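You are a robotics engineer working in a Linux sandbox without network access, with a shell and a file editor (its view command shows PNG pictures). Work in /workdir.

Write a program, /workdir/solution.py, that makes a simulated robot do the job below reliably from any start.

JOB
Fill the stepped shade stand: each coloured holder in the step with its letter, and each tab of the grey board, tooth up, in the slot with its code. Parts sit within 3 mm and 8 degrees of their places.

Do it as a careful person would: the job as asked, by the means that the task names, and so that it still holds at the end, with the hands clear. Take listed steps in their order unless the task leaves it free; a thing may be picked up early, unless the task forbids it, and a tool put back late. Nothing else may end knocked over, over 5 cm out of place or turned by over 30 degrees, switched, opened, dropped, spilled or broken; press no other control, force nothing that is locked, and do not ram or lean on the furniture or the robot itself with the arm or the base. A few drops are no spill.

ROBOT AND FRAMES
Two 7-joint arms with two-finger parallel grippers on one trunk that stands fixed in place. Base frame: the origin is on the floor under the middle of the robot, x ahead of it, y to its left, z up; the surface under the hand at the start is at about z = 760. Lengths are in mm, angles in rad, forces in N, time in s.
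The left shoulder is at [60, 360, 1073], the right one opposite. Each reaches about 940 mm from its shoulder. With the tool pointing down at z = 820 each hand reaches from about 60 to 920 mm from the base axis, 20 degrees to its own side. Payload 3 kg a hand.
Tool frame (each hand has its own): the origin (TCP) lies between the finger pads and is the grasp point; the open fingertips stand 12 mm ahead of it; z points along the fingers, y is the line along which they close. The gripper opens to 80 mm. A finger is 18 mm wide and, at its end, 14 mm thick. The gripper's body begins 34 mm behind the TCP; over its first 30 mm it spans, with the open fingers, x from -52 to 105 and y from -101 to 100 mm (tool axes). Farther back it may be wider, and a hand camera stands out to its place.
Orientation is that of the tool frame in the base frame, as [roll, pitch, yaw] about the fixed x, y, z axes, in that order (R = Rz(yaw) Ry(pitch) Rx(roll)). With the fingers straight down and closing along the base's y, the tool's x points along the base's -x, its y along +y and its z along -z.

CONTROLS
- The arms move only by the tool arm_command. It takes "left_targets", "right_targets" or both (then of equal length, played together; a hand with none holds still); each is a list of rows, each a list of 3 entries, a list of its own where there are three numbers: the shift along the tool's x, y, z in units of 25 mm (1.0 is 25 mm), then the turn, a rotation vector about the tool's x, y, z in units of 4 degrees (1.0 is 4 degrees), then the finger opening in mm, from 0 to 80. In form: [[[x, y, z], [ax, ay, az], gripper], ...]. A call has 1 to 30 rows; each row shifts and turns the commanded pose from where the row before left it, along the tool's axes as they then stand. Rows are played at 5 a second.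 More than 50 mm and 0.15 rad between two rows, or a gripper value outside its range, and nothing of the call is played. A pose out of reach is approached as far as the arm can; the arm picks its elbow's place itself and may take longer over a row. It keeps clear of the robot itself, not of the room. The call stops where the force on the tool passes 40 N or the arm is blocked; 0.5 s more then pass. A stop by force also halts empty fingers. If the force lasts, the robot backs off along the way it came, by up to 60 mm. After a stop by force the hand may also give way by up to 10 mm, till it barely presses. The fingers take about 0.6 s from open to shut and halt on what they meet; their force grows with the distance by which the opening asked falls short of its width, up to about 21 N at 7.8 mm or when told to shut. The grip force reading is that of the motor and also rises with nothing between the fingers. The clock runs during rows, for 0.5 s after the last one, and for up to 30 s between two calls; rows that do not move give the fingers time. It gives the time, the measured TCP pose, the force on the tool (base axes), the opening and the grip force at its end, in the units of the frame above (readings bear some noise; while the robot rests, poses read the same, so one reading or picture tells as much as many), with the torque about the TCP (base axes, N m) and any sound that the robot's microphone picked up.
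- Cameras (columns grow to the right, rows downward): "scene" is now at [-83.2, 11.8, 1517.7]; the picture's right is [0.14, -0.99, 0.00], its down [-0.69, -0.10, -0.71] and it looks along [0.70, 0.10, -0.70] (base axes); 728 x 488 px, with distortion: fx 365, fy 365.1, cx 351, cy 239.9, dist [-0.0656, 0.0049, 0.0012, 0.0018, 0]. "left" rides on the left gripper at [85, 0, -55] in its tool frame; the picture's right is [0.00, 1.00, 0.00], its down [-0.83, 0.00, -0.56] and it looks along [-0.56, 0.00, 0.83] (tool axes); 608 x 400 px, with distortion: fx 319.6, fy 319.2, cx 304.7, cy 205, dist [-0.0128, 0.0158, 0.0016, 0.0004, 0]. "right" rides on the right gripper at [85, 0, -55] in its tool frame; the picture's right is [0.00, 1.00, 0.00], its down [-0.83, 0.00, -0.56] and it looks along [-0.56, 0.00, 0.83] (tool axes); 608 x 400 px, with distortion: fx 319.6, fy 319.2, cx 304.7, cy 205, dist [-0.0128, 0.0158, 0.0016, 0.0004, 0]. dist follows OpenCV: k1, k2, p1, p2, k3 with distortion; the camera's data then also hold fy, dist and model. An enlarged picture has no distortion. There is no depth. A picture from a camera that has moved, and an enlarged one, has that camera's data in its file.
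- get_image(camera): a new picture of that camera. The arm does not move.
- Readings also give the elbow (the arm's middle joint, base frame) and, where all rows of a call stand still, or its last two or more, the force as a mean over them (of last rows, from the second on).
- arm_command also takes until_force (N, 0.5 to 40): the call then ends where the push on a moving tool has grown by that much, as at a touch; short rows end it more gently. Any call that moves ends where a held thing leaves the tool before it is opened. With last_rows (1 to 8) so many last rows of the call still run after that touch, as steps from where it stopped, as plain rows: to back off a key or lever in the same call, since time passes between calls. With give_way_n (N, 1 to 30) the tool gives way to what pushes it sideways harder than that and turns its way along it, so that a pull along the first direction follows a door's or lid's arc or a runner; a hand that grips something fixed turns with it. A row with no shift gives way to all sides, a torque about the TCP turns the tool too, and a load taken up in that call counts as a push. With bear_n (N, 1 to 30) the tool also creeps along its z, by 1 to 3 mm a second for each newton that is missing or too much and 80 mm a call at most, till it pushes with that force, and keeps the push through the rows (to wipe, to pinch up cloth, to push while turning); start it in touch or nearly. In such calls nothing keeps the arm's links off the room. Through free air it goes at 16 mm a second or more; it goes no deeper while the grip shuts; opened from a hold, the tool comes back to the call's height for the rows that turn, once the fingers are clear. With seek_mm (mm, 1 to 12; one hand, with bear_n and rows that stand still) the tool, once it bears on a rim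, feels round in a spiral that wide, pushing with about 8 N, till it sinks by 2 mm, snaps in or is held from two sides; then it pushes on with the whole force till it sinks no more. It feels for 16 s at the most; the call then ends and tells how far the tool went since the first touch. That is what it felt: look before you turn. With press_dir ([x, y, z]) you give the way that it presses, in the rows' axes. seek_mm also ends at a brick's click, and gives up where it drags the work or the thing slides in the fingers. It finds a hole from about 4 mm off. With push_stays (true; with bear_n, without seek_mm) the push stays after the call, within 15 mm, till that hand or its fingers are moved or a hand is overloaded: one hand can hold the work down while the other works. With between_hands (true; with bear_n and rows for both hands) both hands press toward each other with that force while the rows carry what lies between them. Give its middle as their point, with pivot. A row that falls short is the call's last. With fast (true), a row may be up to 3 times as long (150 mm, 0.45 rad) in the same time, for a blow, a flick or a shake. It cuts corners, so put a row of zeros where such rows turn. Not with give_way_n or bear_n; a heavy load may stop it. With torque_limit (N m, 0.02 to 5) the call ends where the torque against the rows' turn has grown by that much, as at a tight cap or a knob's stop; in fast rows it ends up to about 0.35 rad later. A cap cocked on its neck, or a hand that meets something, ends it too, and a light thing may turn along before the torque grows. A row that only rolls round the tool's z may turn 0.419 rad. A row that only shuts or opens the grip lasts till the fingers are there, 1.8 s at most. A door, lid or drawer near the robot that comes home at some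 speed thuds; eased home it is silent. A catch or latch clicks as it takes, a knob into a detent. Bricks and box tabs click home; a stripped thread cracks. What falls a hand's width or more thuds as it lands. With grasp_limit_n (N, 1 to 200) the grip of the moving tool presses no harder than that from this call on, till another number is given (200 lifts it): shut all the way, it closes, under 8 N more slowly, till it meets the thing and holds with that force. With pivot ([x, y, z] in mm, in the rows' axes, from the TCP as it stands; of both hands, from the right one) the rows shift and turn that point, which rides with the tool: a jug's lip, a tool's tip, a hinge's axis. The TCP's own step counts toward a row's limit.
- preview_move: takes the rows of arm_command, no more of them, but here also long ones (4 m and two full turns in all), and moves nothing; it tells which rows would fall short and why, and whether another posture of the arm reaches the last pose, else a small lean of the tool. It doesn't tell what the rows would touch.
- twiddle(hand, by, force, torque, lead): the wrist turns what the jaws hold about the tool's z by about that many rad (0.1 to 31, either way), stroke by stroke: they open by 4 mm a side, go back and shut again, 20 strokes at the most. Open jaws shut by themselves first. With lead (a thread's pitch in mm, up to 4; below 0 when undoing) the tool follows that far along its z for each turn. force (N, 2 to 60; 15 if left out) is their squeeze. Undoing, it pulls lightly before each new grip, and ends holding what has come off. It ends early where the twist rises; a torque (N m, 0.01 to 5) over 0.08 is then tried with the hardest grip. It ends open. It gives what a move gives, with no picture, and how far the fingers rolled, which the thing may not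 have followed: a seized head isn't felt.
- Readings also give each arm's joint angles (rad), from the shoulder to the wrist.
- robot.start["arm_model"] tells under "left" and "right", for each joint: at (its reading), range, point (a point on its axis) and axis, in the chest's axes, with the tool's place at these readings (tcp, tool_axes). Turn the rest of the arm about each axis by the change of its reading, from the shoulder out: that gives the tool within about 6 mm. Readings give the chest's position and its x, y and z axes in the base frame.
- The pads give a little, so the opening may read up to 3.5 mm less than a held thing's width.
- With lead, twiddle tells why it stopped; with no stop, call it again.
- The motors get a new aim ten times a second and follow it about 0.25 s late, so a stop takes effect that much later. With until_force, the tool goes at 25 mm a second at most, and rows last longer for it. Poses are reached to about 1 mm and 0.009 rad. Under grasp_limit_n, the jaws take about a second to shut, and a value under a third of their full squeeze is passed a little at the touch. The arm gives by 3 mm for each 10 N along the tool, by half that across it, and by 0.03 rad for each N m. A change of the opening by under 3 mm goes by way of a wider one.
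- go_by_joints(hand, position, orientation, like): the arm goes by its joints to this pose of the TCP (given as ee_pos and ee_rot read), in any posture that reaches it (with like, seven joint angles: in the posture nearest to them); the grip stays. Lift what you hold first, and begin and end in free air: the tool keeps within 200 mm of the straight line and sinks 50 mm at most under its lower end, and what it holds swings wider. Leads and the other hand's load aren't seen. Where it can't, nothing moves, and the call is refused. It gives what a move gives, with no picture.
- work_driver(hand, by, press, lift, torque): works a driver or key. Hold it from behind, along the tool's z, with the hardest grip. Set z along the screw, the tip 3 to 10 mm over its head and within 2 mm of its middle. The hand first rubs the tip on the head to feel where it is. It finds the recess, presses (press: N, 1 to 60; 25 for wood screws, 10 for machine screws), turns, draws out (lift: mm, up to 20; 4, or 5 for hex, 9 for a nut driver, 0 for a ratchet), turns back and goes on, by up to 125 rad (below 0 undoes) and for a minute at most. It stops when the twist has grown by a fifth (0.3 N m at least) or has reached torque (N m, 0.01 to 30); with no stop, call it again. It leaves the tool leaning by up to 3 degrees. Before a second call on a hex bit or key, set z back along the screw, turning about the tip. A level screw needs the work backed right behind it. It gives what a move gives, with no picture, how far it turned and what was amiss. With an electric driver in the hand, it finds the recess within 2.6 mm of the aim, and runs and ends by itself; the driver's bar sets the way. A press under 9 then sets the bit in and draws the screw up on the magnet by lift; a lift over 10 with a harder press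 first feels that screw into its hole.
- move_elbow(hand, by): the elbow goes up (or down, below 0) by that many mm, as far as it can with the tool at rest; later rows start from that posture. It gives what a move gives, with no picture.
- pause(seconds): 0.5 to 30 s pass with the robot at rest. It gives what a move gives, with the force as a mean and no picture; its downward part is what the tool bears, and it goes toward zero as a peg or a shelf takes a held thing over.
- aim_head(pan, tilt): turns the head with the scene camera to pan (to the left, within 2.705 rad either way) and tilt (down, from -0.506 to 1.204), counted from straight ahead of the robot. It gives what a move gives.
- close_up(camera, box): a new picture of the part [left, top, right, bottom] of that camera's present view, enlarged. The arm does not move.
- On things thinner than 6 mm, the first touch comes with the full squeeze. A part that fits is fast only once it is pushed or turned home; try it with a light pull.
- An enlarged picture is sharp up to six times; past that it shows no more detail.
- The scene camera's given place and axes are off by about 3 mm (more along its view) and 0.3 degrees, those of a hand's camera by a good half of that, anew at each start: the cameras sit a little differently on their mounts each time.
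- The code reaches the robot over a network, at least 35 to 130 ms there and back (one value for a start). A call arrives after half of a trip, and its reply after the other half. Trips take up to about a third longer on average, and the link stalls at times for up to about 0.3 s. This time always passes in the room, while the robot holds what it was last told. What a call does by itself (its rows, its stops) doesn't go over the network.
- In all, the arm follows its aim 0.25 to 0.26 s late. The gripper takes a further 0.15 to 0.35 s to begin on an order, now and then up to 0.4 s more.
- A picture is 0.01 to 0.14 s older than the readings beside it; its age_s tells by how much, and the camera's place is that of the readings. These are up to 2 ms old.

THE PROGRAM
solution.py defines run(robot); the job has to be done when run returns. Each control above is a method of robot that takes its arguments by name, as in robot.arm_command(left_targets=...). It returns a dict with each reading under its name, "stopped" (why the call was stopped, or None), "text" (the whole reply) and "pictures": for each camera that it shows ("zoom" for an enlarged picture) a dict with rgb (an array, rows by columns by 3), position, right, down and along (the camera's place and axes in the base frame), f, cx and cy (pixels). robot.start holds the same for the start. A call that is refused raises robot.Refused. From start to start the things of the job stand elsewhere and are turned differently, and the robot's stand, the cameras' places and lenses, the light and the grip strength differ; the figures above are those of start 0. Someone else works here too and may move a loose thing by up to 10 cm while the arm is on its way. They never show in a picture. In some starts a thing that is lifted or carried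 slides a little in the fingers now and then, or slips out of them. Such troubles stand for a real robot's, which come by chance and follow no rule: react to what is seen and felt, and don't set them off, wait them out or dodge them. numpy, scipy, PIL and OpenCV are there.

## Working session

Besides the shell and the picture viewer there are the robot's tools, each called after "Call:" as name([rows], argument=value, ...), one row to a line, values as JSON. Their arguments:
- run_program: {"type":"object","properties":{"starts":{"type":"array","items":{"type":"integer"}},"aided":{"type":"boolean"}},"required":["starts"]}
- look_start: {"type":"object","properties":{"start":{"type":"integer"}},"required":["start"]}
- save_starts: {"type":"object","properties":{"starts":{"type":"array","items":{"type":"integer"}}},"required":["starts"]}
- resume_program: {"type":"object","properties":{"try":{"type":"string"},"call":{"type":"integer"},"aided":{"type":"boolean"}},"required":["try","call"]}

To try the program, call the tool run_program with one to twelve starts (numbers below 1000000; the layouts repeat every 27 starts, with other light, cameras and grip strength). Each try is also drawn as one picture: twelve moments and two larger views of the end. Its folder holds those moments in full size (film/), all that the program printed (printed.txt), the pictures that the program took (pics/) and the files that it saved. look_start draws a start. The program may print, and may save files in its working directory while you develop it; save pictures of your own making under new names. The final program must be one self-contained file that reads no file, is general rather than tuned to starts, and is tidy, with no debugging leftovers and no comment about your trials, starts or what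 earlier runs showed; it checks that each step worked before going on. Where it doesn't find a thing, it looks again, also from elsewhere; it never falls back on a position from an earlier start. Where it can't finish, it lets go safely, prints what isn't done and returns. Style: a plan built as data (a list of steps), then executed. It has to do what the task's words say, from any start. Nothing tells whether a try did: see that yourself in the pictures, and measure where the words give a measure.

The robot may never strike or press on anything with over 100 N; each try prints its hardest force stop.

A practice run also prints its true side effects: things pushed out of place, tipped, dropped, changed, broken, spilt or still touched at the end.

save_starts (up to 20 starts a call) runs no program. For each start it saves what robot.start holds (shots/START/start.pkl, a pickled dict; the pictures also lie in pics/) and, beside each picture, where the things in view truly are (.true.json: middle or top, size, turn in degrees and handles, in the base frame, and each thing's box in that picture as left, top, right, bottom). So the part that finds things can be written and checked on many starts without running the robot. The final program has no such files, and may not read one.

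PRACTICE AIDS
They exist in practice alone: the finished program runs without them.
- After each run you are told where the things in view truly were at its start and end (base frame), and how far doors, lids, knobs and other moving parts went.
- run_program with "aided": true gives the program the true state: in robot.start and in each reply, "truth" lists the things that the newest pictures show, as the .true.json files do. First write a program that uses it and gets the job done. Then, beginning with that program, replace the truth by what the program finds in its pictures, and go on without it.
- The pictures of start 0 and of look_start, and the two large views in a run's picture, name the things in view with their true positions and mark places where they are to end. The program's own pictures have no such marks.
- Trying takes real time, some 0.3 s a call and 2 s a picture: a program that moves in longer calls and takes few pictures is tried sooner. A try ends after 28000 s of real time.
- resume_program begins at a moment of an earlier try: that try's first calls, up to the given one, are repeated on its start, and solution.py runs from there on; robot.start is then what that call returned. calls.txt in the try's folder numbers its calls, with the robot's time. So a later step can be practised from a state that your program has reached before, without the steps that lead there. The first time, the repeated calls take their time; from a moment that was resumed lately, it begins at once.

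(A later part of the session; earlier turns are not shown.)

```bash
cd /workdir && cat src/2_vision.py
```

```text
# ---------------------------------------------------------------------------- pictures

class Lens:
    """A camera's plain picture data, its true seat as seen from its given one, and its white."""

    def __init__(self, picture):
        self.size = np.array(picture["rgb"].shape[1::-1])
        self.focal, self.middle = picture["f"], np.array([picture["cx"], picture["cy"]])
        self.seat, self.white = np.eye(4), np.ones(3)

    def box_around(self, camera, points):
        """The part of the camera's view that holds the points, in its own proportions."""
        if points is None:
            return [0, 0, *self.size.tolist()]
        local = place(inv(camera), points)
        pixels = local[:, :2] / np.maximum(local[:, 2:], 10) * self.focal + self.middle
        low, high = np.clip(pixels.min(0), 0, self.size), np.clip(pixels.max(0), 0, self.size)
        half = self.size / 2 * np.clip(((high - low + 8) / self.size).max(), 1 / 6, 1)
        middle = np.clip((low + high) / 2, half, self.size - half)
        return [int(value) for value in np.r_[middle - half, middle + half]]


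def camera_frame(picture):
    return frame_of(picture["position"], [picture[k] for k in ("right", "down", "along")])


def blocked(points, eye, solids):
    """Which points are hidden from the eye by any of the (frame, boxes) solids."""
    hidden = np.zeros(len(points), bool)
    for frame, boxes in solids:
        local = place(inv(frame), points)
        rays = place(inv(frame), eye) - local + 1e-9
        rays /= norm(rays, axis=1, keepdims=True)
        a = (boxes[:, None, 0] + 0.3 - local) / rays
        b = (boxes[:, None, 1] - 0.3 - local) / rays
        hidden |= (np.maximum(a, b).min(2) > np.maximum(np.minimum(a, b).max(2), 0.5)).any(0)
    return hidden


class View:
    """An enlarged (so undistorted) picture, with the solids that may hide things in it."""

    def __init__(self, picture, lens, given, solids=()):
        self.rgb = picture["rgb"].astype(np.float32)
        self.tone = cv2.GaussianBlur(16 * np.sqrt(self.rgb + 12), (0, 0), 0.7)
        self.given, self.lens, self.solids = given, lens, list(solids)
        self.focal, self.middle = picture["f"], np.array([picture["cx"], picture["cy"]])

    @property
    def frame(self):
        return self.given @ self.lens.seat

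    @property
    def eye(self):
        return self.frame[:3, 3]

    def project(self, points):
        local = place(inv(self.frame), points)
        return local[..., :2] / np.maximum(local[..., 2:], 1) * self.focal + self.middle

    def pixels_per_mm(self, point):
        return self.focal / norm(point - self.eye)

    def inside(self, pixels, margin=4):
        size = np.array(self.rgb.shape[1::-1])
        return ((pixels > margin) & (pixels < size - 1 - margin)).all(-1)

    def shows(self, points, solids=()):
        seen = self.inside(self.project(points))
        seen[seen] = ~blocked(points[seen], self.eye, self.solids + list(solids))
        return seen

    def covered(self):
        """Which pixels are taken up by the solids, or nearly so."""
        mask = np.zeros(self.rgb.shape[:2], np.uint8)
        for frame, boxes in self.solids:
            for box in boxes:
                corners = self.project(place(frame, corners_of(box)))
                cv2.fillConvexPoly(mask, cv2.convexHull(np.int32(corners)), 1)
        return cv2.dilate(mask, np.ones((19, 19))) > 0

    def read(self, points, image=None):
        """The image values at a two-dimensional array of points."""
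        return sample(self.rgb if image is None else image, self.project(points))

    def edge_points(self, shape, frame):
        """The shape's visible edge points, their pixels and the edges' directions there."""
        points = place(frame, shape.points)
        pixels = self.project(points)
        along = self.project(points + shape.tangents @ frame[:3, :3].T) - pixels
        length = norm(along, axis=1)
        seen = self.shows(points, [(frame, shape.boxes)])
        seen &= length > 0.25 * self.pixels_per_mm(frame[:3, 3])
        return points[seen], pixels[seen], along[seen] / length[seen, None]


def sample(image, pixels):
    pixels = pixels.astype(np.float32)
    return cv2.remap(image, pixels[..., 0], pixels[..., 1], cv2.INTER_LINEAR,
                     borderMode=cv2.BORDER_REPLICATE)


def across(along):
    return np.c_[-along[:, 1], along[:, 0]]


# ---------------------------------------------------------------------------- fitting shapes

Fit = namedtuple("Fit", "frame support")
EDGE_CONTRAST = 4.0
AIMING_ERROR = 0.0015


def nearest_edges(view, pixels, along, reach):
    """How far across each edge point the picture shows an edge (NaN where it shows none)."""
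    steps = np.arange(-reach - 1, reach + 1.01, 0.5)
    lines = pixels[:, None] + steps[None, :, None] * across(along)[:, None]
    profile = np.mean([sample(view.tone, lines + k * along[:, None]) for k in range(-2, 3)], 0)
    slope, steps = norm(profile[:, 2:] - profile[:, :-2], axis=2), steps[2:-2]
    before, here, after = slope[:, :-2], slope[:, 1:-1], slope[:, 2:]
    peaks = (here >= after) & (here > before) & (here > EDGE_CONTRAST)
    merit = peaks * np.sqrt(here) * np.exp(-(steps / reach) ** 2)
    best = np.arange(len(pixels)), merit.argmax(1)
    bend = np.minimum((before - 2 * here + after)[best], -1e-6)
    return np.where(peaks[best], steps[best[1]] + 0.25 * (before - after)[best] / bend, np.nan)


def fit_shape(shape, frame, views, doubt, reaches=(2.0, 1.2, 0.8)):
    """Moves the shape onto the edges in the views; support is the share of edges then found.

    doubt says how far it may move: mm along and degrees about its own axes. reaches are the
    search distances of the rounds, in mm.
    """
    doubt = np.r_[doubt[:3], np.radians(doubt[3:])]
    moved = np.zeros(6)
    for reach in np.repeat(reaches, 2):
        normal, pull = np.diag(doubt ** -2.0), -moved / doubt ** 2
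        hits = []
        for view in views:
            points, pixels, along = view.edge_points(shape, frame)
            if len(points) < 4:
                continue
            scale = view.pixels_per_mm(place(frame, shape.centre))
            window = max(2.0, reach * scale)
            miss = nearest_edges(view, pixels, along, window)
            hits.append(abs(miss) < max(1.0, 0.45 * scale))
            found = ~np.isnan(miss)
            points, miss, normals = points[found], miss[found], across(along[found])
            local = place(inv(view.frame), points)
            in_camera = np.c_[normals, -(normals * local[:, :2]).sum(1) / local[:, 2]]
            in_part = (in_camera * view.focal / local[:, 2:]) @ view.frame[:3, :3].T @ frame[:3, :3]
            rows = np.c_[in_part, np.cross(place(inv(frame), points) - shape.centre, in_part)]
            weight = 1 / (1 + (3 * miss / window) ** 2) ** 2 / max(1.0, len(points) / 60)
            normal += rows.T @ (rows * weight[:, None])
            pull += rows.T @ (miss * weight)
        if not hits:
            return Fit(frame, 0.0)
        step = np.linalg.solve(normal, pull)
        moved += step
        frame = frame @ about(shape.centre, motion_of(step))
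    return Fit(frame, np.concatenate(hits).mean())


def search_shape(shape, frame, view, motions, doubt, blur=0.8, tries=4):
    """Tries the frame moved by each of the motions, and fits the shape from the best few."""
    points, _, along = view.edge_points(shape, frame)
    if len(points) < 4:
        return Fit(frame, 0.0)
    every = max(1, len(points) // 200)
    pixels, (x, y) = view.project(place_all(motions, points[::every])), along[::every].T
    sigma = max(0.8, round(2 * blur * view.pixels_per_mm(place(frame, shape.centre))) / 2)
    xx, xy, yy = np.moveaxis(sample(edge_field(view, sigma), pixels), -1, 0)
    merit = (((xx - yy) * (y * y - x * x) - 4 * xy * x * y) * view.inside(pixels)).sum(1)
    fits = []
    for _ in range(tries):
        best = merit.argmax()
        fits.append(fit_shape(shape, motions[best] @ frame, [view], doubt, blur * np.array((2.2, 1.4, 0.9))))
        merit[norm(pixels - pixels[best], axis=2).mean(1) < 2 * sigma] = -np.inf
    return max(fits, key=lambda fit: fit.support)


@functools.lru_cache(maxsize=4)
def edge_field(view, sigma):
    """The blurred directions of a picture's edges, with weak and strong ones counting alike."""
    dx, dy = (cv2.Sobel(view.tone, cv2.CV_32F, *order) / 8 for order in ((1, 0), (0, 1)))
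    field = np.dstack([(dx * dx).sum(2), (dx * dy).sum(2), (dy * dy).sum(2)])
    field /= (field[..., 0] + field[..., 2] + (1.5 * EDGE_CONTRAST) ** 2)[..., None]
    return cv2.GaussianBlur(field, (0, 0), sigma)


def desk_motions(centre, slides, yaws=(0,), lifts=(0,)):
    """All combinations of shifts along the desk, turns about the centre, and lifts."""
    turns = [about(centre, turn("z", yaw)) for yaw in yaws]
    shifts = [shift(*xyz) for xyz in itertools.product(slides, slides, lifts)]
    return (np.array(shifts)[:, None] @ np.array(turns)[None]).reshape(-1, 4, 4)


# ---------------------------------------------------------------------------- colour and print

HUES = {"A": 5.0, "B": 52.0, "C": 208.0}


def colourfulness(rgb, white, letter):
    """How much each pixel looks like the colour that goes with a letter, from 0 to 1."""
    hue, saturation, value = np.moveaxis(
        cv2.cvtColor((rgb / white * white.mean()).astype(np.float32), cv2.COLOR_RGB2HSV), -1, 0)
    off = abs((hue - HUES[letter] + 180) % 360 - 180)
    width, palest, deepest = {"A": (13, 0.3, 0.8), "B": (14, 0.1, 1.1), "C": (18, 0.14, 0.7)}[letter]
    return (np.clip((width - off) / 5, 0, 1) * np.clip((saturation - palest) / 0.1, 0, 1)
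            * np.clip((deepest - saturation) / 0.1 + 0.5, 0, 1) * np.clip(value / 15 - 1.5, 0, 1))


def colour_letter_costs(colour, white):
    """How far a colour's hue lies from that of each letter, in degrees."""
    hue = cv2.cvtColor(np.float32([[colour / white]]), cv2.COLOR_RGB2HSV)[0, 0, 0]
    return np.array([abs((hue - HUES[letter] + 180) % 360 - 180) for letter in LETTERS])


def likeness(a, b):
    a, b = a - a.mean(), b - b.mean()
    return float((a * b).sum() / (norm(a) * norm(b) + 1e-6))


def facing(view, frame, face):
    """The cosine of the angle at which the camera sees a face."""
    ray = view.eye - place(frame, face.middle)
    return frame[:3, :3] @ np.cross(face.right, face.up) @ ray / norm(ray)


def print_match(letter, frame, view):
    """How well the holder's print, and its blank faces, agree with the view; 1 is best."""
    total = weights = 0.0
    for face, ink in HOLDER_FACES[letter]:
        weight = facing(view, frame, face)
        points = place(frame, face_points(face))
        seen = view.shows(points[::2, ::2].reshape(-1, 3)) if weight > 0.25 else np.zeros(1)
        if seen.mean() < 0.2:
            continue
        blur = PRINT_SCALE * max(0.4, 0.8 / view.pixels_per_mm(frame[:3, 3]))
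        shade, ink = (
            (cv2.GaussianBlur(image, (0, 0), blur) - cv2.GaussianBlur(image, (0, 0), 20))[::2, ::2]
            .ravel()[seen] for image in (np.log(view.read(points).mean(2) + 8), ink))
        match = likeness(-shade, ink) if ink.any() else 0.7 - min(1.2, shade.std() / 0.12)
        total += match * weight * seen.sum()
        weights += weight * seen.sum()
    return total / weights if weights else 0.0


def code_matches(frame, view, white):
    """How well a tab's print and colour band agree with each of the codes."""
    side = 1 if facing(view, frame, tab_face(1, TAB_CODE_Z, 15)) > 0 else -1
    wide = tab_face(side, TAB_CODE_Z, 17)._replace(height=13)
    dark = -view.read(place(frame, face_points(wide))).mean(2)
    band = tab_face(side, np.mean(TAB_BAND), 4)._replace(height=6)
    colour = np.median(view.read(place(frame, face_points(band))).reshape(-1, 3), 0)
    hue_cost = dict(zip(LETTERS, np.minimum(colour_letter_costs(colour, white) / 100, 0.3)))
    return np.array([
        cv2.matchTemplate(dark, cv2.GaussianBlur(TAB_INK[code], (0, 0), 1.2),
                          cv2.TM_CCOEFF_NORMED).max() - hue_cost[code[0]] for code in CODES])


# ---------------------------------------------------------------------------- searching the desk

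class Chart:
    """A grid over the desk, onto which pictures are laid flat."""

    def __init__(self, middle, half_x, half_y, step):
        self.step = step
        self.xy = np.stack(np.meshgrid(middle[0] + spread(half_x, step),
                                       middle[1] + spread(half_y, step), indexing="ij"), -1)

    def at(self, z):
        return np.dstack([self.xy, np.full(self.xy.shape[:2], z)])

    def cells(self, points):
        return np.rint((points[..., :2] - self.xy[0, 0]) / self.step).astype(np.int32)

    def value(self, image, points, outside):
        """The image's values under the points."""
        i, j = np.moveaxis(self.cells(points), -1, 0)
        within = (i >= 0) & (j >= 0) & (i < image.shape[0]) & (j < image.shape[1])
        return np.where(within, image[i * within, j * within], outside)

    def oblong(self, yaw, half, size, offset=0.0):
        """A turned rectangle, drawn on a small square of the grid."""
        x, y = np.meshgrid(*[spread(size, self.step)] * 2, indexing="ij")
        c, s = np.cos(np.radians(yaw)), np.sin(np.radians(yaw))
        return np.float32((abs(c * x + s * y - offset) <= half[0]) & (abs(c * y - s * x) <= half[1]))

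    def peaks(self, merits, yaws, count, apart):
        """The best (merit, x, y, yaw) of one merit image per yaw, no two close together."""
        best, which = np.max(merits, 0), np.argmax(merits, 0)
        found = []
        for _ in range(count):
            cell = np.unravel_index(best.argmax(), best.shape)
            found.append((best[cell], *self.xy[cell], yaws[which[cell]]))
            best[norm(self.xy - self.xy[cell], axis=2) < apart] = -np.inf
        return found


def mean_under(image, mask):
    return cv2.filter2D(image, -1, mask / mask.sum())


def guess_board(view):
    """Likely frames of the board: a grey oblong on the dark desk, with a white one on it."""
    chart = Chart((700, 0), 420, 640, 5.0)
    light = view.read(chart.at(DESK_Z + 14), cv2.GaussianBlur(np.log(view.rgb.min(2) + 25), (0, 0), 1))
    yaws = spread(45, 3)
    merits = []
    for yaw in yaws:
        window = chart.oblong(yaw, np.add(BOARD_HALF, 28), 270)
        pattern = chart.oblong(yaw, BOARD_HALF, 270) + chart.oblong(yaw, (62, 68), 270, STEPS[1][0])
        pattern = (pattern - pattern.sum() / window.sum()) * window
        variance = mean_under(light ** 2, window) - mean_under(light, window) ** 2
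        merits.append(cv2.filter2D(light, -1, pattern / norm(pattern))
                      / np.sqrt(window.sum() * (np.maximum(variance, 0) + 0.05)))
    return [shift(x, y, DESK_Z + BOARD_THICKNESS) @ turn("z", yaw)
            for _, x, y, yaw in chart.peaks(merits, yaws, 3, 80)]


def fit_board(guess, view):
    """The board near a guess, as far as one view from afar can tell."""
    motions = desk_motions(guess[:3, 3], spread(24, 3), spread(20, 2))
    return search_shape(BOARD_WITH_STAND, guess, view, motions, (10, 10, 0.1, 0.01, 0.01, 3), blur=1.6)


def refit_board(board, view):
    """The board as one close view shows it, starting from a frame that is nearly right."""
    motions = desk_motions(board[:3, 3], spread(18, 1.5), lifts=spread(4, 2))
    return search_shape(BOARD_WITH_STAND, board, view, motions, (4, 4, 4, 0.5, 0.5, 1))


def calibrate(board, views):
    """The board frame on which the views agree; their cameras' seats are corrected to it."""
    lenses = list({id(view.lens): view.lens for view in views}.values())
    doubt = np.array([20, 20, 0.7, 0.001, 0.001, 0.05] + [1.5, 1.5, 2, 0.003, 0.003, 0.003] * len(lenses))
    sightings = []
    for view in views:
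        fit = refit_board(board, view)
        if fit.support > 0.6:
            points, pixels, _ = view.edge_points(BOARD_WITH_STAND, fit.frame)
            sightings.append((view, place(inv(fit.frame), points[::8]), pixels[::8]))
    if any(sum(view.lens is lens for view, _, _ in sightings) < 3 for lens in lenses):
        raise Trouble("the hand cameras did not see the stand well enough")

    def misses(values):
        """The values and the views' errors, each in units of what is to be expected."""
        motions = [motion_of(six) for six in (values * doubt).reshape(-1, 6)]
        for lens, seat in zip(lenses, motions[1:]):
            lens.seat = seat
        return np.concatenate([values] + [
            (view.project(place(board @ motions[0], points)) - pixels).ravel()
            / (AIMING_ERROR * view.focal * np.sqrt(len(points) / 4)) for view, points, pixels in sightings])

    values = least_squares(misses, np.zeros(len(doubt)), loss="soft_l1").x
    if norm(misses(values)) > 12:
        raise Trouble("the views of the stand do not agree")
    note("calibrated", len(sightings), norm(misses(values)), values * doubt)
    return board @ motion_of((values * doubt)[:6])


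def board_white(view, board):
    """The colour that the grey board has in a view."""
    spots = np.array([[(x, y, 0) for y in spread(190, 10)] for x in (-85, -65, -45, -25, 90)])
    points = place(board, spots)
    seen = view.shows(points.reshape(-1, 3), [(board, BOARD_WITH_STAND.boxes)])
    return np.median(view.read(points).reshape(-1, 3)[seen], 0) if seen.sum() > 10 else None


def step_letters(view, board, white):
    """The letter of each step, from the front one back, or None if they are not all clear."""
    costs = []
    for x, z in STEPS:
        rims = [[(x + dx, y + dy, z) for dx in spread(6, 1) for dy in (-5, 5)]
                for y in (-LETTER_PATCH_Y, LETTER_PATCH_Y)]
        colours = view.read(place(board, rims)).reshape(-1, 3) / white
        vivid = colours[np.argsort(np.ptp(colours, axis=1))[-16:]]
        costs.append(colour_letter_costs(vivid.mean(0) * white, white))
    rows, columns = linear_sum_assignment(costs)
    return [LETTERS[k] for k in columns] if np.array(costs)[rows, columns].max() < 25 else None


def guess_holder(letter, views, chart):
    """Likely places (merit, x, y, yaw) of a holder: bars of its colour and size."""
    points = chart.at(DESK_Z + 18)
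    colour, seen = np.zeros((2, *points.shape[:2]), np.float32)
    for view in views:
        image = cv2.morphologyEx(colourfulness(view.rgb, view.lens.white, letter), cv2.MORPH_CLOSE, np.ones((3, 3)))
        weight = view.inside(view.project(points)) * view.read(points, np.float32(~view.covered()))
        colour += weight * view.read(points, image)
        seen += weight
    colour /= np.maximum(seen, 1)
    yaws = np.arange(0, 180, 6)
    merits = [mean_under(colour, chart.oblong(yaw, (12, 48), 90))
              - 1.5 * mean_under(colour, chart.oblong(yaw, (38, 78), 90) - chart.oblong(yaw, (25, 63), 90))
              for yaw in yaws]
    return [peak for peak in chart.peaks(merits, yaws, 3, 60) if peak[0] > 0.2]


# How a holder can lie: its roll about its long axis, and the height of its middle.
HOLDER_RESTS = [(0, 12.0), (90, 12.0), (-90, 12.0), (180, 12.0), (59, 13.4), (-59, 13.4)]
HOLDER_DOUBT = (5, 5, 5, 8, 6, 6)


def refit_holder(letter, frame, view, reach=6.0):
    """The holder near a frame; the support counts its edges and its print alike."""
    motions = desk_motions(place(frame, HOLDER.centre), spread(reach, 1.5), spread(reach, 3), (-4, 0, 4))
    fit = search_shape(HOLDER, frame, view, motions, HOLDER_DOUBT, blur=1.0, tries=2)
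    return Fit(fit.frame, (fit.support + print_match(letter, fit.frame, view)) / 2)


def fit_holder(letter, guesses, view):
    """The holder near one of the guesses (x, y, ground, yaw), whichever way it lies there."""
    fits = []
    for (roll, height), (x, y, ground, yaw), flip in itertools.product(HOLDER_RESTS, guesses, (0, 180)):
        frame = shift(x, y, ground + height) @ turn("z", yaw + flip) @ turn("y", roll)
        fits.append(refit_holder(letter, frame @ shift(*-HOLDER.centre), view, reach=12))
        if fits[-1].support > 0.8:
            break
    fits.sort(key=lambda fit: -fit.support)
    note("rests", [round(float(f.support), 2) for f in fits[:6]], len(fits))
    for fit in fits[:3]:
        for pitch in (0, -7, 7):
            fits.append(refit_holder(letter, fit.frame @ about(HOLDER.centre, turn("x", pitch)), view, reach=4.5))
    return max(fits, key=lambda fit: fit.support)


def refit_level(shape, frame, view, reach):
    """The shape near a frame, given that it can only have slid and turned on the level."""
    unmoved = fit_shape(shape, frame, [view], (0.7, 0.7, 0.1, 0.02, 0.02, 0.03), reaches=(1.5, 1.0, 0.72))
    motions = desk_motions(place(frame, shape.centre), spread(reach, 1.5), spread(reach / 2, 1.5))
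    moved = search_shape(shape, frame, view, motions, (2, 2, 0.1, 0.02, 0.02, 1), tries=2)
    return moved if moved.support > unmoved.support + 0.04 else unmoved


# ---------------------------------------------------------------------------- mapping the clutter

BASELINE = 30.0
LOWEST, TALLEST = 44.0, 280.0


def texture(view):
    """The colours and shading slopes of a picture; these do not change with the exposure."""
    red, green, blue = cv2.split(cv2.GaussianBlur(np.log(view.rgb + 15), (0, 0), 0.8))
    grey = (red + green + blue) / 12
    return np.dstack([red - green, blue - green, cv2.Sobel(grey, -1, 1, 0), cv2.Sobel(grey, -1, 0, 1)])


def mismatches(view, others, nearnesses):
    """For each inverse depth and pixel, how much the other views differ from the view there."""
    size, own = view.rgb.shape[1::-1], texture(view)
    lens = np.array([[view.focal, 0, view.middle[0]], [0, view.focal, view.middle[1]], [0, 0, 1]])
    costs = np.zeros((len(nearnesses), *size[::-1]), np.float32)
    for other in others:
        motion, image = inv(other.frame) @ view.frame, texture(other)
        clear = np.float32(~other.covered())
        for cost, nearness in zip(costs, nearnesses):
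            plane = lens @ (motion[:3, :3] + np.outer(motion[:3, 3], (0, 0, nearness))) @ inv(lens)
            there, seen = (cv2.warpPerspective(layer, inv(plane), size) for layer in (image, clear))
            difference = cv2.transform(cv2.absdiff(there, own), np.ones((1, 4)))
            cost += cv2.blur(np.minimum(difference, 0.35), (5, 5)) / len(others) + (seen < 0.5)
    return costs


def surface_points(view, others):
    """Points, in the camera's frame, on the edges that views from close by also show."""
    nearnesses = np.arange(1 / 1000, 1 / 110, 0.75 / (BASELINE * view.focal))
    costs = mismatches(view, others, nearnesses)
    best = np.clip(costs.argmin(0), 2, len(costs) - 3)
    around = best + np.arange(-2, 3)[:, None, None]
    _, before, least, after, _ = np.take_along_axis(costs, around, 0)
    np.put_along_axis(costs, around, 1, 0)
    rival = costs.min(0)
    level = best + 0.5 * (before - after) / np.maximum(before + after - 2 * least, 1e-6)
    sure = (rival > 1.35 * least + 0.009) & (np.max([before, after, rival], 0) < 1) & ~view.covered()
    patches = np.int16(16 * sure * np.clip(level, 0, len(costs)))
    cv2.filterSpeckles(patches, 0, 60, 16)
    slope = np.hypot(*(norm(cv2.Sobel(view.tone, -1, *order), axis=2) for order in ((1, 0), (0, 1))))
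    rows, columns = np.nonzero((patches > 0) & (slope > 0.5 * cv2.dilate(slope, np.ones((7, 7)))))
    rays = np.c_[(np.c_[columns, rows] - view.middle) / view.focal, np.ones(len(rows))]
    return rays / np.interp(level[rows, columns], range(len(costs)), nearnesses)[:, None]


def clutter_heights(chart, points):
    """How high things stand over the desk, given points on their edges; outlines are filled in."""
    levels = np.arange(LOWEST, TALLEST, 4.0)
    edges = [np.r_[line - chart.step / 2, line[-1] + chart.step / 2]
             for line in (chart.xy[:, 0, 0], chart.xy[0, :, 1])]
    counts = np.histogramdd(points, edges + [DESK_Z + levels])[0]
    tops = (((counts > 0) & (27 * ndimage.uniform_filter(counts, 3) > 7.5)) * levels[1:]).max(2)
    heights = np.zeros(tops.shape, np.float32)
    for level in levels[1::2]:
        blobs, count = ndimage.label(ndimage.binary_dilation(tops >= level, iterations=3))
        for cells in ((blobs == k + 1) & (tops >= level) for k in range(count)):
            if cells.sum() < 12 and not heights[cells].any():
                tops[cells] = 0
                continue
            filled = np.zeros_like(heights)
            hull = cv2.convexHull(cv2.findNonZero(np.uint8(cells)))
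            cv2.fillConvexPoly(filled, hull, min(tops[cells].max(), level * (1 + level / 270)))
            heights = np.maximum(heights, filled)
    return heights
```

```bash
cd /workdir && cat src/3_arms.py
```

```text
# ---------------------------------------------------------------------------- the arms

SIDES = {"left": 1, "right": -1}
CAMERA_MOUNT = frame_of((85, 0, -55), [(0, 1, 0), (-0.8275, 0, -0.5614), (-0.5614, 0, 0.8275)])
FINGER_TIP = 12.0
HAND_BOXES = np.array([block(22, 101, -42, -34), block(32, 101, -100, -42), block(12, 18, -75, -35, -42),
                       block(19, 16, -78, -36, 89), block(22, 16, -95, -52, 52)], float)
FINGER_BOXES = np.array([((-9, 0, -6), (9, 14.5, FINGER_TIP)), ((-10, 3, -12), (10, 19, -6)),
                         ((-10, 6, -18), (10, 23, -12)), ((-11, 6, -34), (11, 27.5, -18))], float)
HAND_SKIN = np.vstack([skin(box, 6.0) for box in HAND_BOXES])
FINGER_SKIN = np.vstack([skin(box, 3.0) for box in FINGER_BOXES])
UNDERSIDE = np.array([(np.cos(a) * np.sin(b), np.sin(a) * np.sin(b), -np.cos(b))
                      for b, count in ((0, 1), (0.4, 7), (0.8, 12), (1.2, 16), (1.57, 16))
                      for a in np.arange(count) * 2 * np.pi / count])
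ROW_LIMIT = 30
PACE = 45.0
STRAIGHTEST_ELBOW = 0.68


def both_fingers(points, opening):
    moved = points + (0, opening / 2, 0)
    return np.concatenate([moved, moved * (1, -1, 1)])


def gripper_boxes(opening):
    return np.concatenate([HAND_BOXES, np.sort(both_fingers(FINGER_BOXES, opening), axis=1)])


class Kinematics:
    """An arm's joints and bulk. Postures keep the third joint at zero, so the elbow is up."""

    def __init__(self, start, side):
        model = start["arm_model"][side]
        chest = frame_of(start["chest position"], start["chest axes"])
        self.rest, self.limits = np.array(model["at"]), np.array(model["range"])
        self.limits = self.limits + (0.12, -0.12)
        self.limits[3, 0], self.limits[5, 0] = STRAIGHTEST_ELBOW, 0.25
        self.pivots, self.axes = place(chest, model["point"]), model["axis"] @ chest[:3, :3].T
        self.axes /= norm(self.axes, axis=1, keepdims=True)
        self.tool = chest @ frame_of(model["tcp"], model["tool_axes"])
        self.twists = np.zeros((7, 4, 4))
        self.twists[:, :3, :3] = np.cross(np.eye(3), self.axes[:, None])
        self.twists[:, :3, 3] = np.cross(self.pivots, self.axes)
        wrist = self.pivots[4]
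        back = self.axes[4] * np.sign(self.axes[4] @ (self.pivots[3] - wrist))
        inward = -SIDES[side] * self.axes[5]
        self.forearm = np.array([np.r_[wrist + a * back + b * inward, radius] for a, b, radius in (
            (0, 0, 56), (0, 75, 56), (70, 75, 48), (140, 45, 52), (210, 10, 58), (280, 0, 60), (350, 0, 62))])
        self.wrist = np.array([(0, 0, -150, 70), (0, 0, -207, 56), (0, 0, -235, 50)], float)

    def links(self, postures):
        """For each joint, how the link behind it has moved from the rest posture."""
        angles = (postures - self.rest).T[..., None, None]
        twists = self.twists[:, None]
        turns = np.eye(4) + np.sin(angles) * twists + (1 - np.cos(angles)) * (twists @ twists)
        return np.array(list(itertools.accumulate(turns, np.matmul)))

    def tools(self, postures):
        return self.links(postures)[-1] @ self.tool

    def solve(self, goals):
        """A posture for each tool frame, and whether it really gets there."""
        postures = np.tile((0.0, 0.5, 0.0, 1.6, 0.0, 1.1, 0.0), (len(goals), 1))
        postures[:, 0] = np.arctan2(*(goals[:, :2, 3] - self.pivots[0, :2]).T[::-1]) * self.axes[0, 2]
        left_over = inv(self.tools(postures)) @ goals
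        postures[:, 6] = (self.axes[6] @ self.tool[:3, 2]) * np.arctan2(
            left_over[:, 1, 0] - left_over[:, 0, 1], left_over[:, 0, 0] + left_over[:, 1, 1])
        for _ in range(16):
            links = self.links(postures)
            tools = links[-1] @ self.tool
            axes = np.einsum("jnab,jb->nja", links[..., :3, :3], self.axes)
            pivots = np.einsum("jnab,jb->nja", links[..., :3, :], np.c_[self.pivots, np.ones(7)])
            effect = np.dstack([np.cross(axes, tools[:, None, :3, 3] - pivots) / 300, axes])
            effect[:, 2] = 0
            error = np.c_[(goals - tools)[:, :3, 3] / 300,
                          np.cross(tools[:, :3, :3], goals[:, :3, :3], axis=1).sum(2) / 2]
            step = np.linalg.solve(effect @ effect.transpose(0, 2, 1) + 1e-3 * np.eye(7),
                                   effect @ error[..., None])[..., 0]
            postures += step / np.maximum(1, abs(step).max(1, keepdims=True) / 0.4)
        middle = self.limits.mean(1)
        postures = (postures - middle + np.pi) % (2 * np.pi) - np.pi + middle
        within = ((postures > self.limits[:, 0]) & (postures < self.limits[:, 1])).all(1)
        return postures, within & (abs(self.tools(postures) - goals)[:, :3].max((1, 2)) < 0.1)

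    def underside(self, postures):
        """Points on the lower surface of forearm and wrist."""
        links = self.links(postures)
        balls = [place_all(frames, spheres[:, :3])[:, :, None] + spheres[:, 3:, None] * UNDERSIDE
                 for frames, spheres in ((links[4], self.forearm), (links[-1] @ self.tool, self.wrist))]
        return np.concatenate(balls, 1).reshape(len(postures), -1, 3)


class Arm:
    """One arm with its gripper and camera."""

    def __init__(self, robot, side):
        self.robot, self.side = robot, side
        self.model = Kinematics(robot.start, side)
        self.lens = Lens(robot.start["pictures"][side])
        self.read(robot.start)
        self.aim, self.opening = self.pose, 80.0

    def read(self, reply):
        self.pose = shift(*reply[self.side + "_ee_pos"])
        self.pose[:3, :3] = Rotation.from_euler("xyz", reply[self.side + "_ee_rot"]).as_matrix()
        self.posture = np.array(reply[self.side + "_joint angles"])
        self.width = float(np.clip(reply[self.side + "_gripper_width"], 0, 80))
        self.force = np.array(reply[self.side + "_force"])

    def rows_through(self, goals, pace):
        """Rows that lead straight from goal to goal, each with the frame that it ends in."""
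        at = self.aim
        for goal in goals:
            distance, angle = gap(at, goal)
            count = int(max(distance / pace, angle / 7.5)) + 1
            stride, twist = (goal - at)[:3, 3] / count, rotation_of(inv(at) @ goal) / count
            for _ in range(count):
                row = [(stride @ at[:3, :3] / 25).tolist(), (np.degrees(twist) / 4).tolist(), self.opening]
                at = shift(*stride) @ at @ spin(twist)
                yield row, at

    def play(self, goals, pace=PACE, wait=0, **options):
        """Moves through the goals and then waits some rows; gives why it stopped early, if it did."""
        steps = list(self.rows_through(list(goals) + [goals[-1]] * wait, pace))
        for first in range(0, len(steps), ROW_LIMIT):
            rows, ends = zip(*steps[first:first + ROW_LIMIT])
            reply = self.robot.arm_command(**{self.side + "_targets": list(rows)}, **options)
            self.read(reply)
            distance, angle = gap(self.pose, ends[-1])
            stopped = reply["stopped"] or ("the arm fell short" if distance > 7 or angle > 3 else None)
            lost_track = stopped or "out of reach" in reply["text"]
            trust = 1.0 if lost_track else 1 - 0.8 / max(1.0, distance / 1.6, angle / 0.8)
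            self.aim = blend(ends[-1], self.pose, trust)
            if stopped:
                return stopped
        return None

    def move(self, goals, **options):
        stopped = self.play(goals, **options)
        if stopped:
            raise Trouble(f"the {self.side} arm stopped: {stopped}")

    def aim_for(self, goal):
        """The aim that allows for the share of the present error that tends to stay."""
        return goal @ inv(blend(self.aim, self.pose, 0.45)) @ self.aim

    def settle(self, goal, point=(0, 0, 0), within=0.7):
        """Goes to a goal nearby, again and again until a point of the tool is where the goal has it."""
        for _ in range(4):
            miss = place(self.pose, point) - place(goal, point)
            if norm(miss * (1, 1, 0.6)) < within and gap(self.pose, goal)[1] < 0.8:
                return
            self.move([self.aim_for(goal)], pace=8.0, wait=1)

    def set_fingers(self, opening):
        self.opening = opening
        self.play([self.aim])

    def raise_elbow(self):
        if abs(self.posture[2]) > 0.3:
            self.read(self.robot.move_elbow(hand=self.side, by=300))
            self.aim = self.pose

    def look(self, points=None):
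        """A picture from the hand's camera, enlarged around the points if any are given."""
        camera = self.pose @ CAMERA_MOUNT
        picture = self.robot.close_up(camera=self.side, box=self.lens.box_around(camera, points))
        fingers = self.pose, gripper_boxes(self.width)[len(HAND_BOXES):]
        return View(picture["pictures"]["zoom"], self.lens, camera, [fingers])
```

```bash
cd /workdir && cat src/4_planning.py src/5_parts_handling.py
```

```text
# ---------------------------------------------------------------------------- planning moves

# Left of the board, from here back and from this height up, the arms keep out for the bench lamp.
ROOF_X, ROOF_Y, ROOF_Z = -25.0, 325.0, 1150.0
SAMPLES_PER_ROW = 4


class Terrain:
    """How high everything on the desk reaches, and the room that this leaves for an arm."""

    def __init__(self, chart, ground, board, solids):
        self.chart, self.board = chart, board
        tops = np.zeros_like(ground)
        boxes = [place(frame, corners_of(box)) for frame, boxes in solids for box in boxes]
        for corners in sorted(boxes, key=lambda corners: corners[:, 2].max()):
            footprint = cv2.convexHull(chart.cells(corners)[:, ::-1].copy())
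            cv2.fillConvexPoly(tops, footprint, corners[:, 2].max())
        self.heights = {0: np.maximum(ground, tops)}

    def room(self, points, margin):
        """For each set of points, its least height over all that lies within the margin of it."""
        if margin not in self.heights:
            disc = cv2.getStructuringElement(cv2.MORPH_ELLIPSE, (2 * margin + 1,) * 2)
            self.heights[margin] = cv2.dilate(self.heights[0], disc)
        return (points[..., 2] - self.chart.value(self.heights[margin], points, DESK_Z)).min(-1)

    def under_roof(self, underside):
        x, y, _ = np.moveaxis(place(inv(self.board), underside), -1, 0)
        return ~((x > ROOF_X) & (y > ROOF_Y) & (underside[..., 2] + 60 > ROOF_Z)).any(-1)

    def strain(self, model, tools, openings, spare=0):
        """How unwelcome each tool frame is; infinite if out of reach or touching something."""
        strain = np.full(len(tools), np.inf)
        chosen = np.flatnonzero(tools[:, 2, 2] < 0.1)
        if len(chosen):
            postures, reached = model.solve(tools[chosen])
            chosen, postures = chosen[reached], postures[reached]
        if len(chosen):
            underside = model.underside(postures)
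            fingers = np.array([place(tools[k], both_fingers(FINGER_SKIN, openings[k])) for k in chosen])
            bulk = np.hstack([place_all(tools[chosen], HAND_SKIN), underside])
            free = (self.room(fingers, 1 + spare) > 0.4 + spare) & (self.room(bulk, 4 + spare) > 2 + spare)
            close = 2.0 * (self.room(bulk, 12 + spare) < 7 + spare) + (self.room(fingers, 4 + spare) < 0.4)
            slack = np.minimum(postures - model.limits[:, 0], model.limits[:, 1] - postures)
            stretched = np.maximum(0, 1 - slack / 0.3).sum(1)
            strain[chosen] = np.where(free & self.under_roof(underside), close + 2 * stretched, np.inf)
        return strain

    def route(self, model, keys, carried):
        """Frames that lead through the keys and over all that is in the way, and a cost for them.

        carried are the points of the fingers and their load, in the tool's frame.
        """
        postures = sweep(model, keys)
        tools, underside = model.tools(postures), model.underside(postures)
        points = np.hstack([place_all(tools, np.vstack([HAND_SKIN, carried])), underside])
        lacking = ndimage.maximum_filter1d(12 - self.room(points, 10), 2 * SAMPLES_PER_ROW + 1)
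        lifts = arch_over(np.maximum(lacking[::SAMPLES_PER_ROW], 0))
        frames = [raised(tool, lift) for tool, lift in zip(tools[::SAMPLES_PER_ROW], lifts)]
        postures, reached = model.solve(np.array(frames))
        unfit = ~(reached & self.under_roof(model.underside(postures)))
        pauses = [2 if lift > 15 else 1 for lift in lifts[[0, -1]]]
        frames = frames[:1] * pauses[0] + frames[1:-1] + frames[-1:] * pauses[1]
        return frames[int(lifts[0] == 0):] + [keys[-1]], lifts.max() + 300 * unfit.mean() + 200 * unfit.any()

    def viewpoint(self, model, target, offset, yaw):
        """The cost and the tool frame of a look at the target, from about target + offset."""
        slides = spread(0.6, 0.15)
        strays = np.array([(x, y, 0) for x in slides for y in slides])
        eyes = target + offset + strays * norm(offset)
        rays = target + (eyes - target)[:, None] * np.linspace(0.15, 1, 60)[:, None]
        eye_costs = 9 * norm(strays, axis=1) + 6 * (self.room(rays, 0) < 0)
        rolls = np.array([turn("z", roll) @ inv(CAMERA_MOUNT) for roll in range(0, 360, 15)])
        tools = (np.array([aimed(eye, target) for eye in eyes])[:, None] @ rolls).reshape(-1, 4, 4)
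        twist = abs((heading(tools[:, :2, 1].T) - 90 - yaw + 180) % 360 - 180)
        costs = np.repeat(eye_costs, len(rolls)) + 2 * np.arccos(-tools[:, 2, 2]) ** 2 + twist / 90
        for batch in np.array_split(costs.argsort(), len(costs) // 100):
            total = costs[batch] + self.strain(model, tools[batch], np.full(len(batch), 80), spare=14)
            if total.min() < np.inf:
                return total.min(), tools[batch[total.argmin()]]
        return np.inf, None


def aimed(eye, target):
    """A camera frame at the eye that looks at the target."""
    along = (target - eye) / norm(target - eye)
    right = np.cross(along, (1, 0, 0.5))
    right /= norm(right)
    return frame_of(eye, [right, np.cross(along, right), along])


def sweep(model, keys):
    """Postures that lead by the joints, at an even pace, through the key frames."""
    postures = model.solve(np.array(keys))[0]

    def between(shares):
        return np.transpose([np.interp(shares, range(len(keys)), joint) for joint in postures.T])

    shares = np.linspace(0, len(keys) - 1, 37)
    tools = model.tools(between(shares))
    rows = np.cumsum([0] + [max(distance / (0.85 * PACE), angle / 7, 1e-6)
                            for distance, angle in map(gap, tools, tools[1:])])
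    samples = np.linspace(0, rows[-1], SAMPLES_PER_ROW * (int(rows[-1]) + 1) + 1)
    return between(np.interp(samples, rows, shares))


def arch_over(values):
    """The lowest curve without dips that lies over the values."""
    arch = values.copy()
    for i, j in itertools.combinations(range(len(values)), 2):
        arch[i:j + 1] = np.maximum(arch[i:j + 1], np.linspace(values[i], values[j], j + 1 - i))
    return arch


def cheapest_chain(leg_costs):
    """The nodes on the cheapest way from the first node to the last, or none if there is no way."""
    totals, before = dijkstra(np.where(np.isinf(leg_costs), 0, leg_costs), indices=0, return_predecessors=True)
    chain = [len(leg_costs) - 1]
    while np.isfinite(totals[-1]) and chain[0] != 0:
        chain.insert(0, before[chain[0]])
    return chain if chain[0] == 0 else []


# ---------------------------------------------------------------------------- how the parts are handled

class Thing:
    """frame is where the thing was last seen, or None while that is unknown."""

    def __init__(self, name, shape):
        self.name, self.shape, self.frame = name, shape, None

    def __str__(self):
        return self.name

    def middle(self, frame=None):
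        return place(self.frame if frame is None else frame, self.shape.centre)

    def offset_from(self, frame):
        return norm(self.middle() - self.middle(frame)), gap(self.frame, frame)[1]

    def surroundings(self, frame=None, margin=0):
        outward = self.shape.corners - self.shape.centre
        corners = self.shape.centre + 1.25 * outward + margin * np.sign(outward)
        return place(self.frame if frame is None else frame, corners)


class Part(Thing):
    """A thing that is carried. berth is what it sits in; sighting is the last close view of it."""

    def __init__(self, name, shape, code):
        super().__init__(f"{name} {code}", shape)
        self.code, self.berth, self.sighting, self.mishaps = code, None, None, 0

    def levelled(self):
        """The frame that the part rolls into when level fingers close on it."""
        along, first, second = np.roll(self.frame[2, :3], -self.long_axis)
        roll = np.degrees(np.arctan2(first, second)) if abs(along) < 0.7 else 0.0
        return self.frame @ about(self.shape.centre, turn("xyz"[self.long_axis], 45 - (roll + 45) % 90))


# A way to hold a part: the tool's frame in the part's, the part's width there, the finger
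# openings for taking and for leaving it, and how much it is disliked.
Grip = namedtuple("Grip", "frame width taking leaving cost")


class Berth:
    """A place for a part: the thing that carries it, its frame on that, and how deep it goes in."""

    def __init__(self, carrier, local, depth):
        self.carrier, self.local, self.depth = carrier, local, depth

    @property
    def frame(self):
        return self.carrier.frame @ self.local


def holder_grips():
    for roll, flip, offset, lean, depth in itertools.product(
            (0, 90, 180, 270), (-90, 90), (0, -20, 20, -37, 37), spread(45, 15), (6, 8, 15)):
        if depth == 15 or roll == 0:
            rise = 12 * np.cos(np.radians(lean)) + 9 * abs(np.sin(np.radians(lean))) - depth
            frame = (shift(*HOLDER.centre) @ turn("y", roll) @ shift(0, offset, 12 + rise)
                     @ turn("x", lean) @ turn("z", flip) @ DOWN)
            yield Grip(frame, 24.0, 38.0, 31.0, abs(offset) / 30 + abs(lean) / 15 + 2 * (depth < 8))


def tab_grips():
    """Grips on the flat of the handle and, less liked, across its edges."""
    for flip, lean in itertools.product((0, 180), spread(30, 7.5)):
        for height in (37.5, 39.5):
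            frame = shift(z=height - abs(lean) / 12) @ turn("x", lean) @ turn("z", flip - 90) @ DOWN
            yield Grip(frame, 3.0, 26.0, 17.0, abs(lean) / 12 + (height - 37.5) / 2)
        frame = shift(z=46) @ turn("y", lean) @ turn("z", flip) @ DOWN
        yield Grip(frame, 9.6, 17.0, 16.0, 2.5 + abs(lean) / 12)


class Holder(Part):
    long_axis, grips = 1, list(holder_grips())
    drop, tolerance = 2.5, (2.0, 3.0)
    viewing_offsets = [(-60, 0, 165)]
    least_support = 0.6

    def __init__(self, letter):
        super().__init__("holder", HOLDER, letter)

    def refit(self, frame, view, reach=6.0):
        return refit_holder(self.code, frame, view, reach)

    def refit_held(self, frame, view):
        return fit_shape(HOLDER, frame, [view], (1, 3, 3, 4, 2, 0.5), reaches=(3.0, 2.0, 1.2, 0.8))


class Tab(Part):
    long_axis, grips = 2, list(tab_grips())
    drop, tolerance = 2.5, (3.0, 7.0)
    viewing_offsets = [(-110, 0, 125), (110, 0, 125)]
    least_support = 0.6

    def __init__(self, code):
        super().__init__("tab", TAB, code)

    def refit(self, frame, view, reach=3.0):
        motions = desk_motions(self.middle(frame), spread(reach, 1))
        return search_shape(TAB, frame, view, motions, (0.7, 0.7, 1, 2, 2, 2), blur=0.6, tries=2)

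    def refit_held(self, frame, view):
        return fit_shape(TAB, frame, [view], (0.7, 0.7, 0.4, 1, 1, 0.5), reaches=(1.2, 0.8))
```

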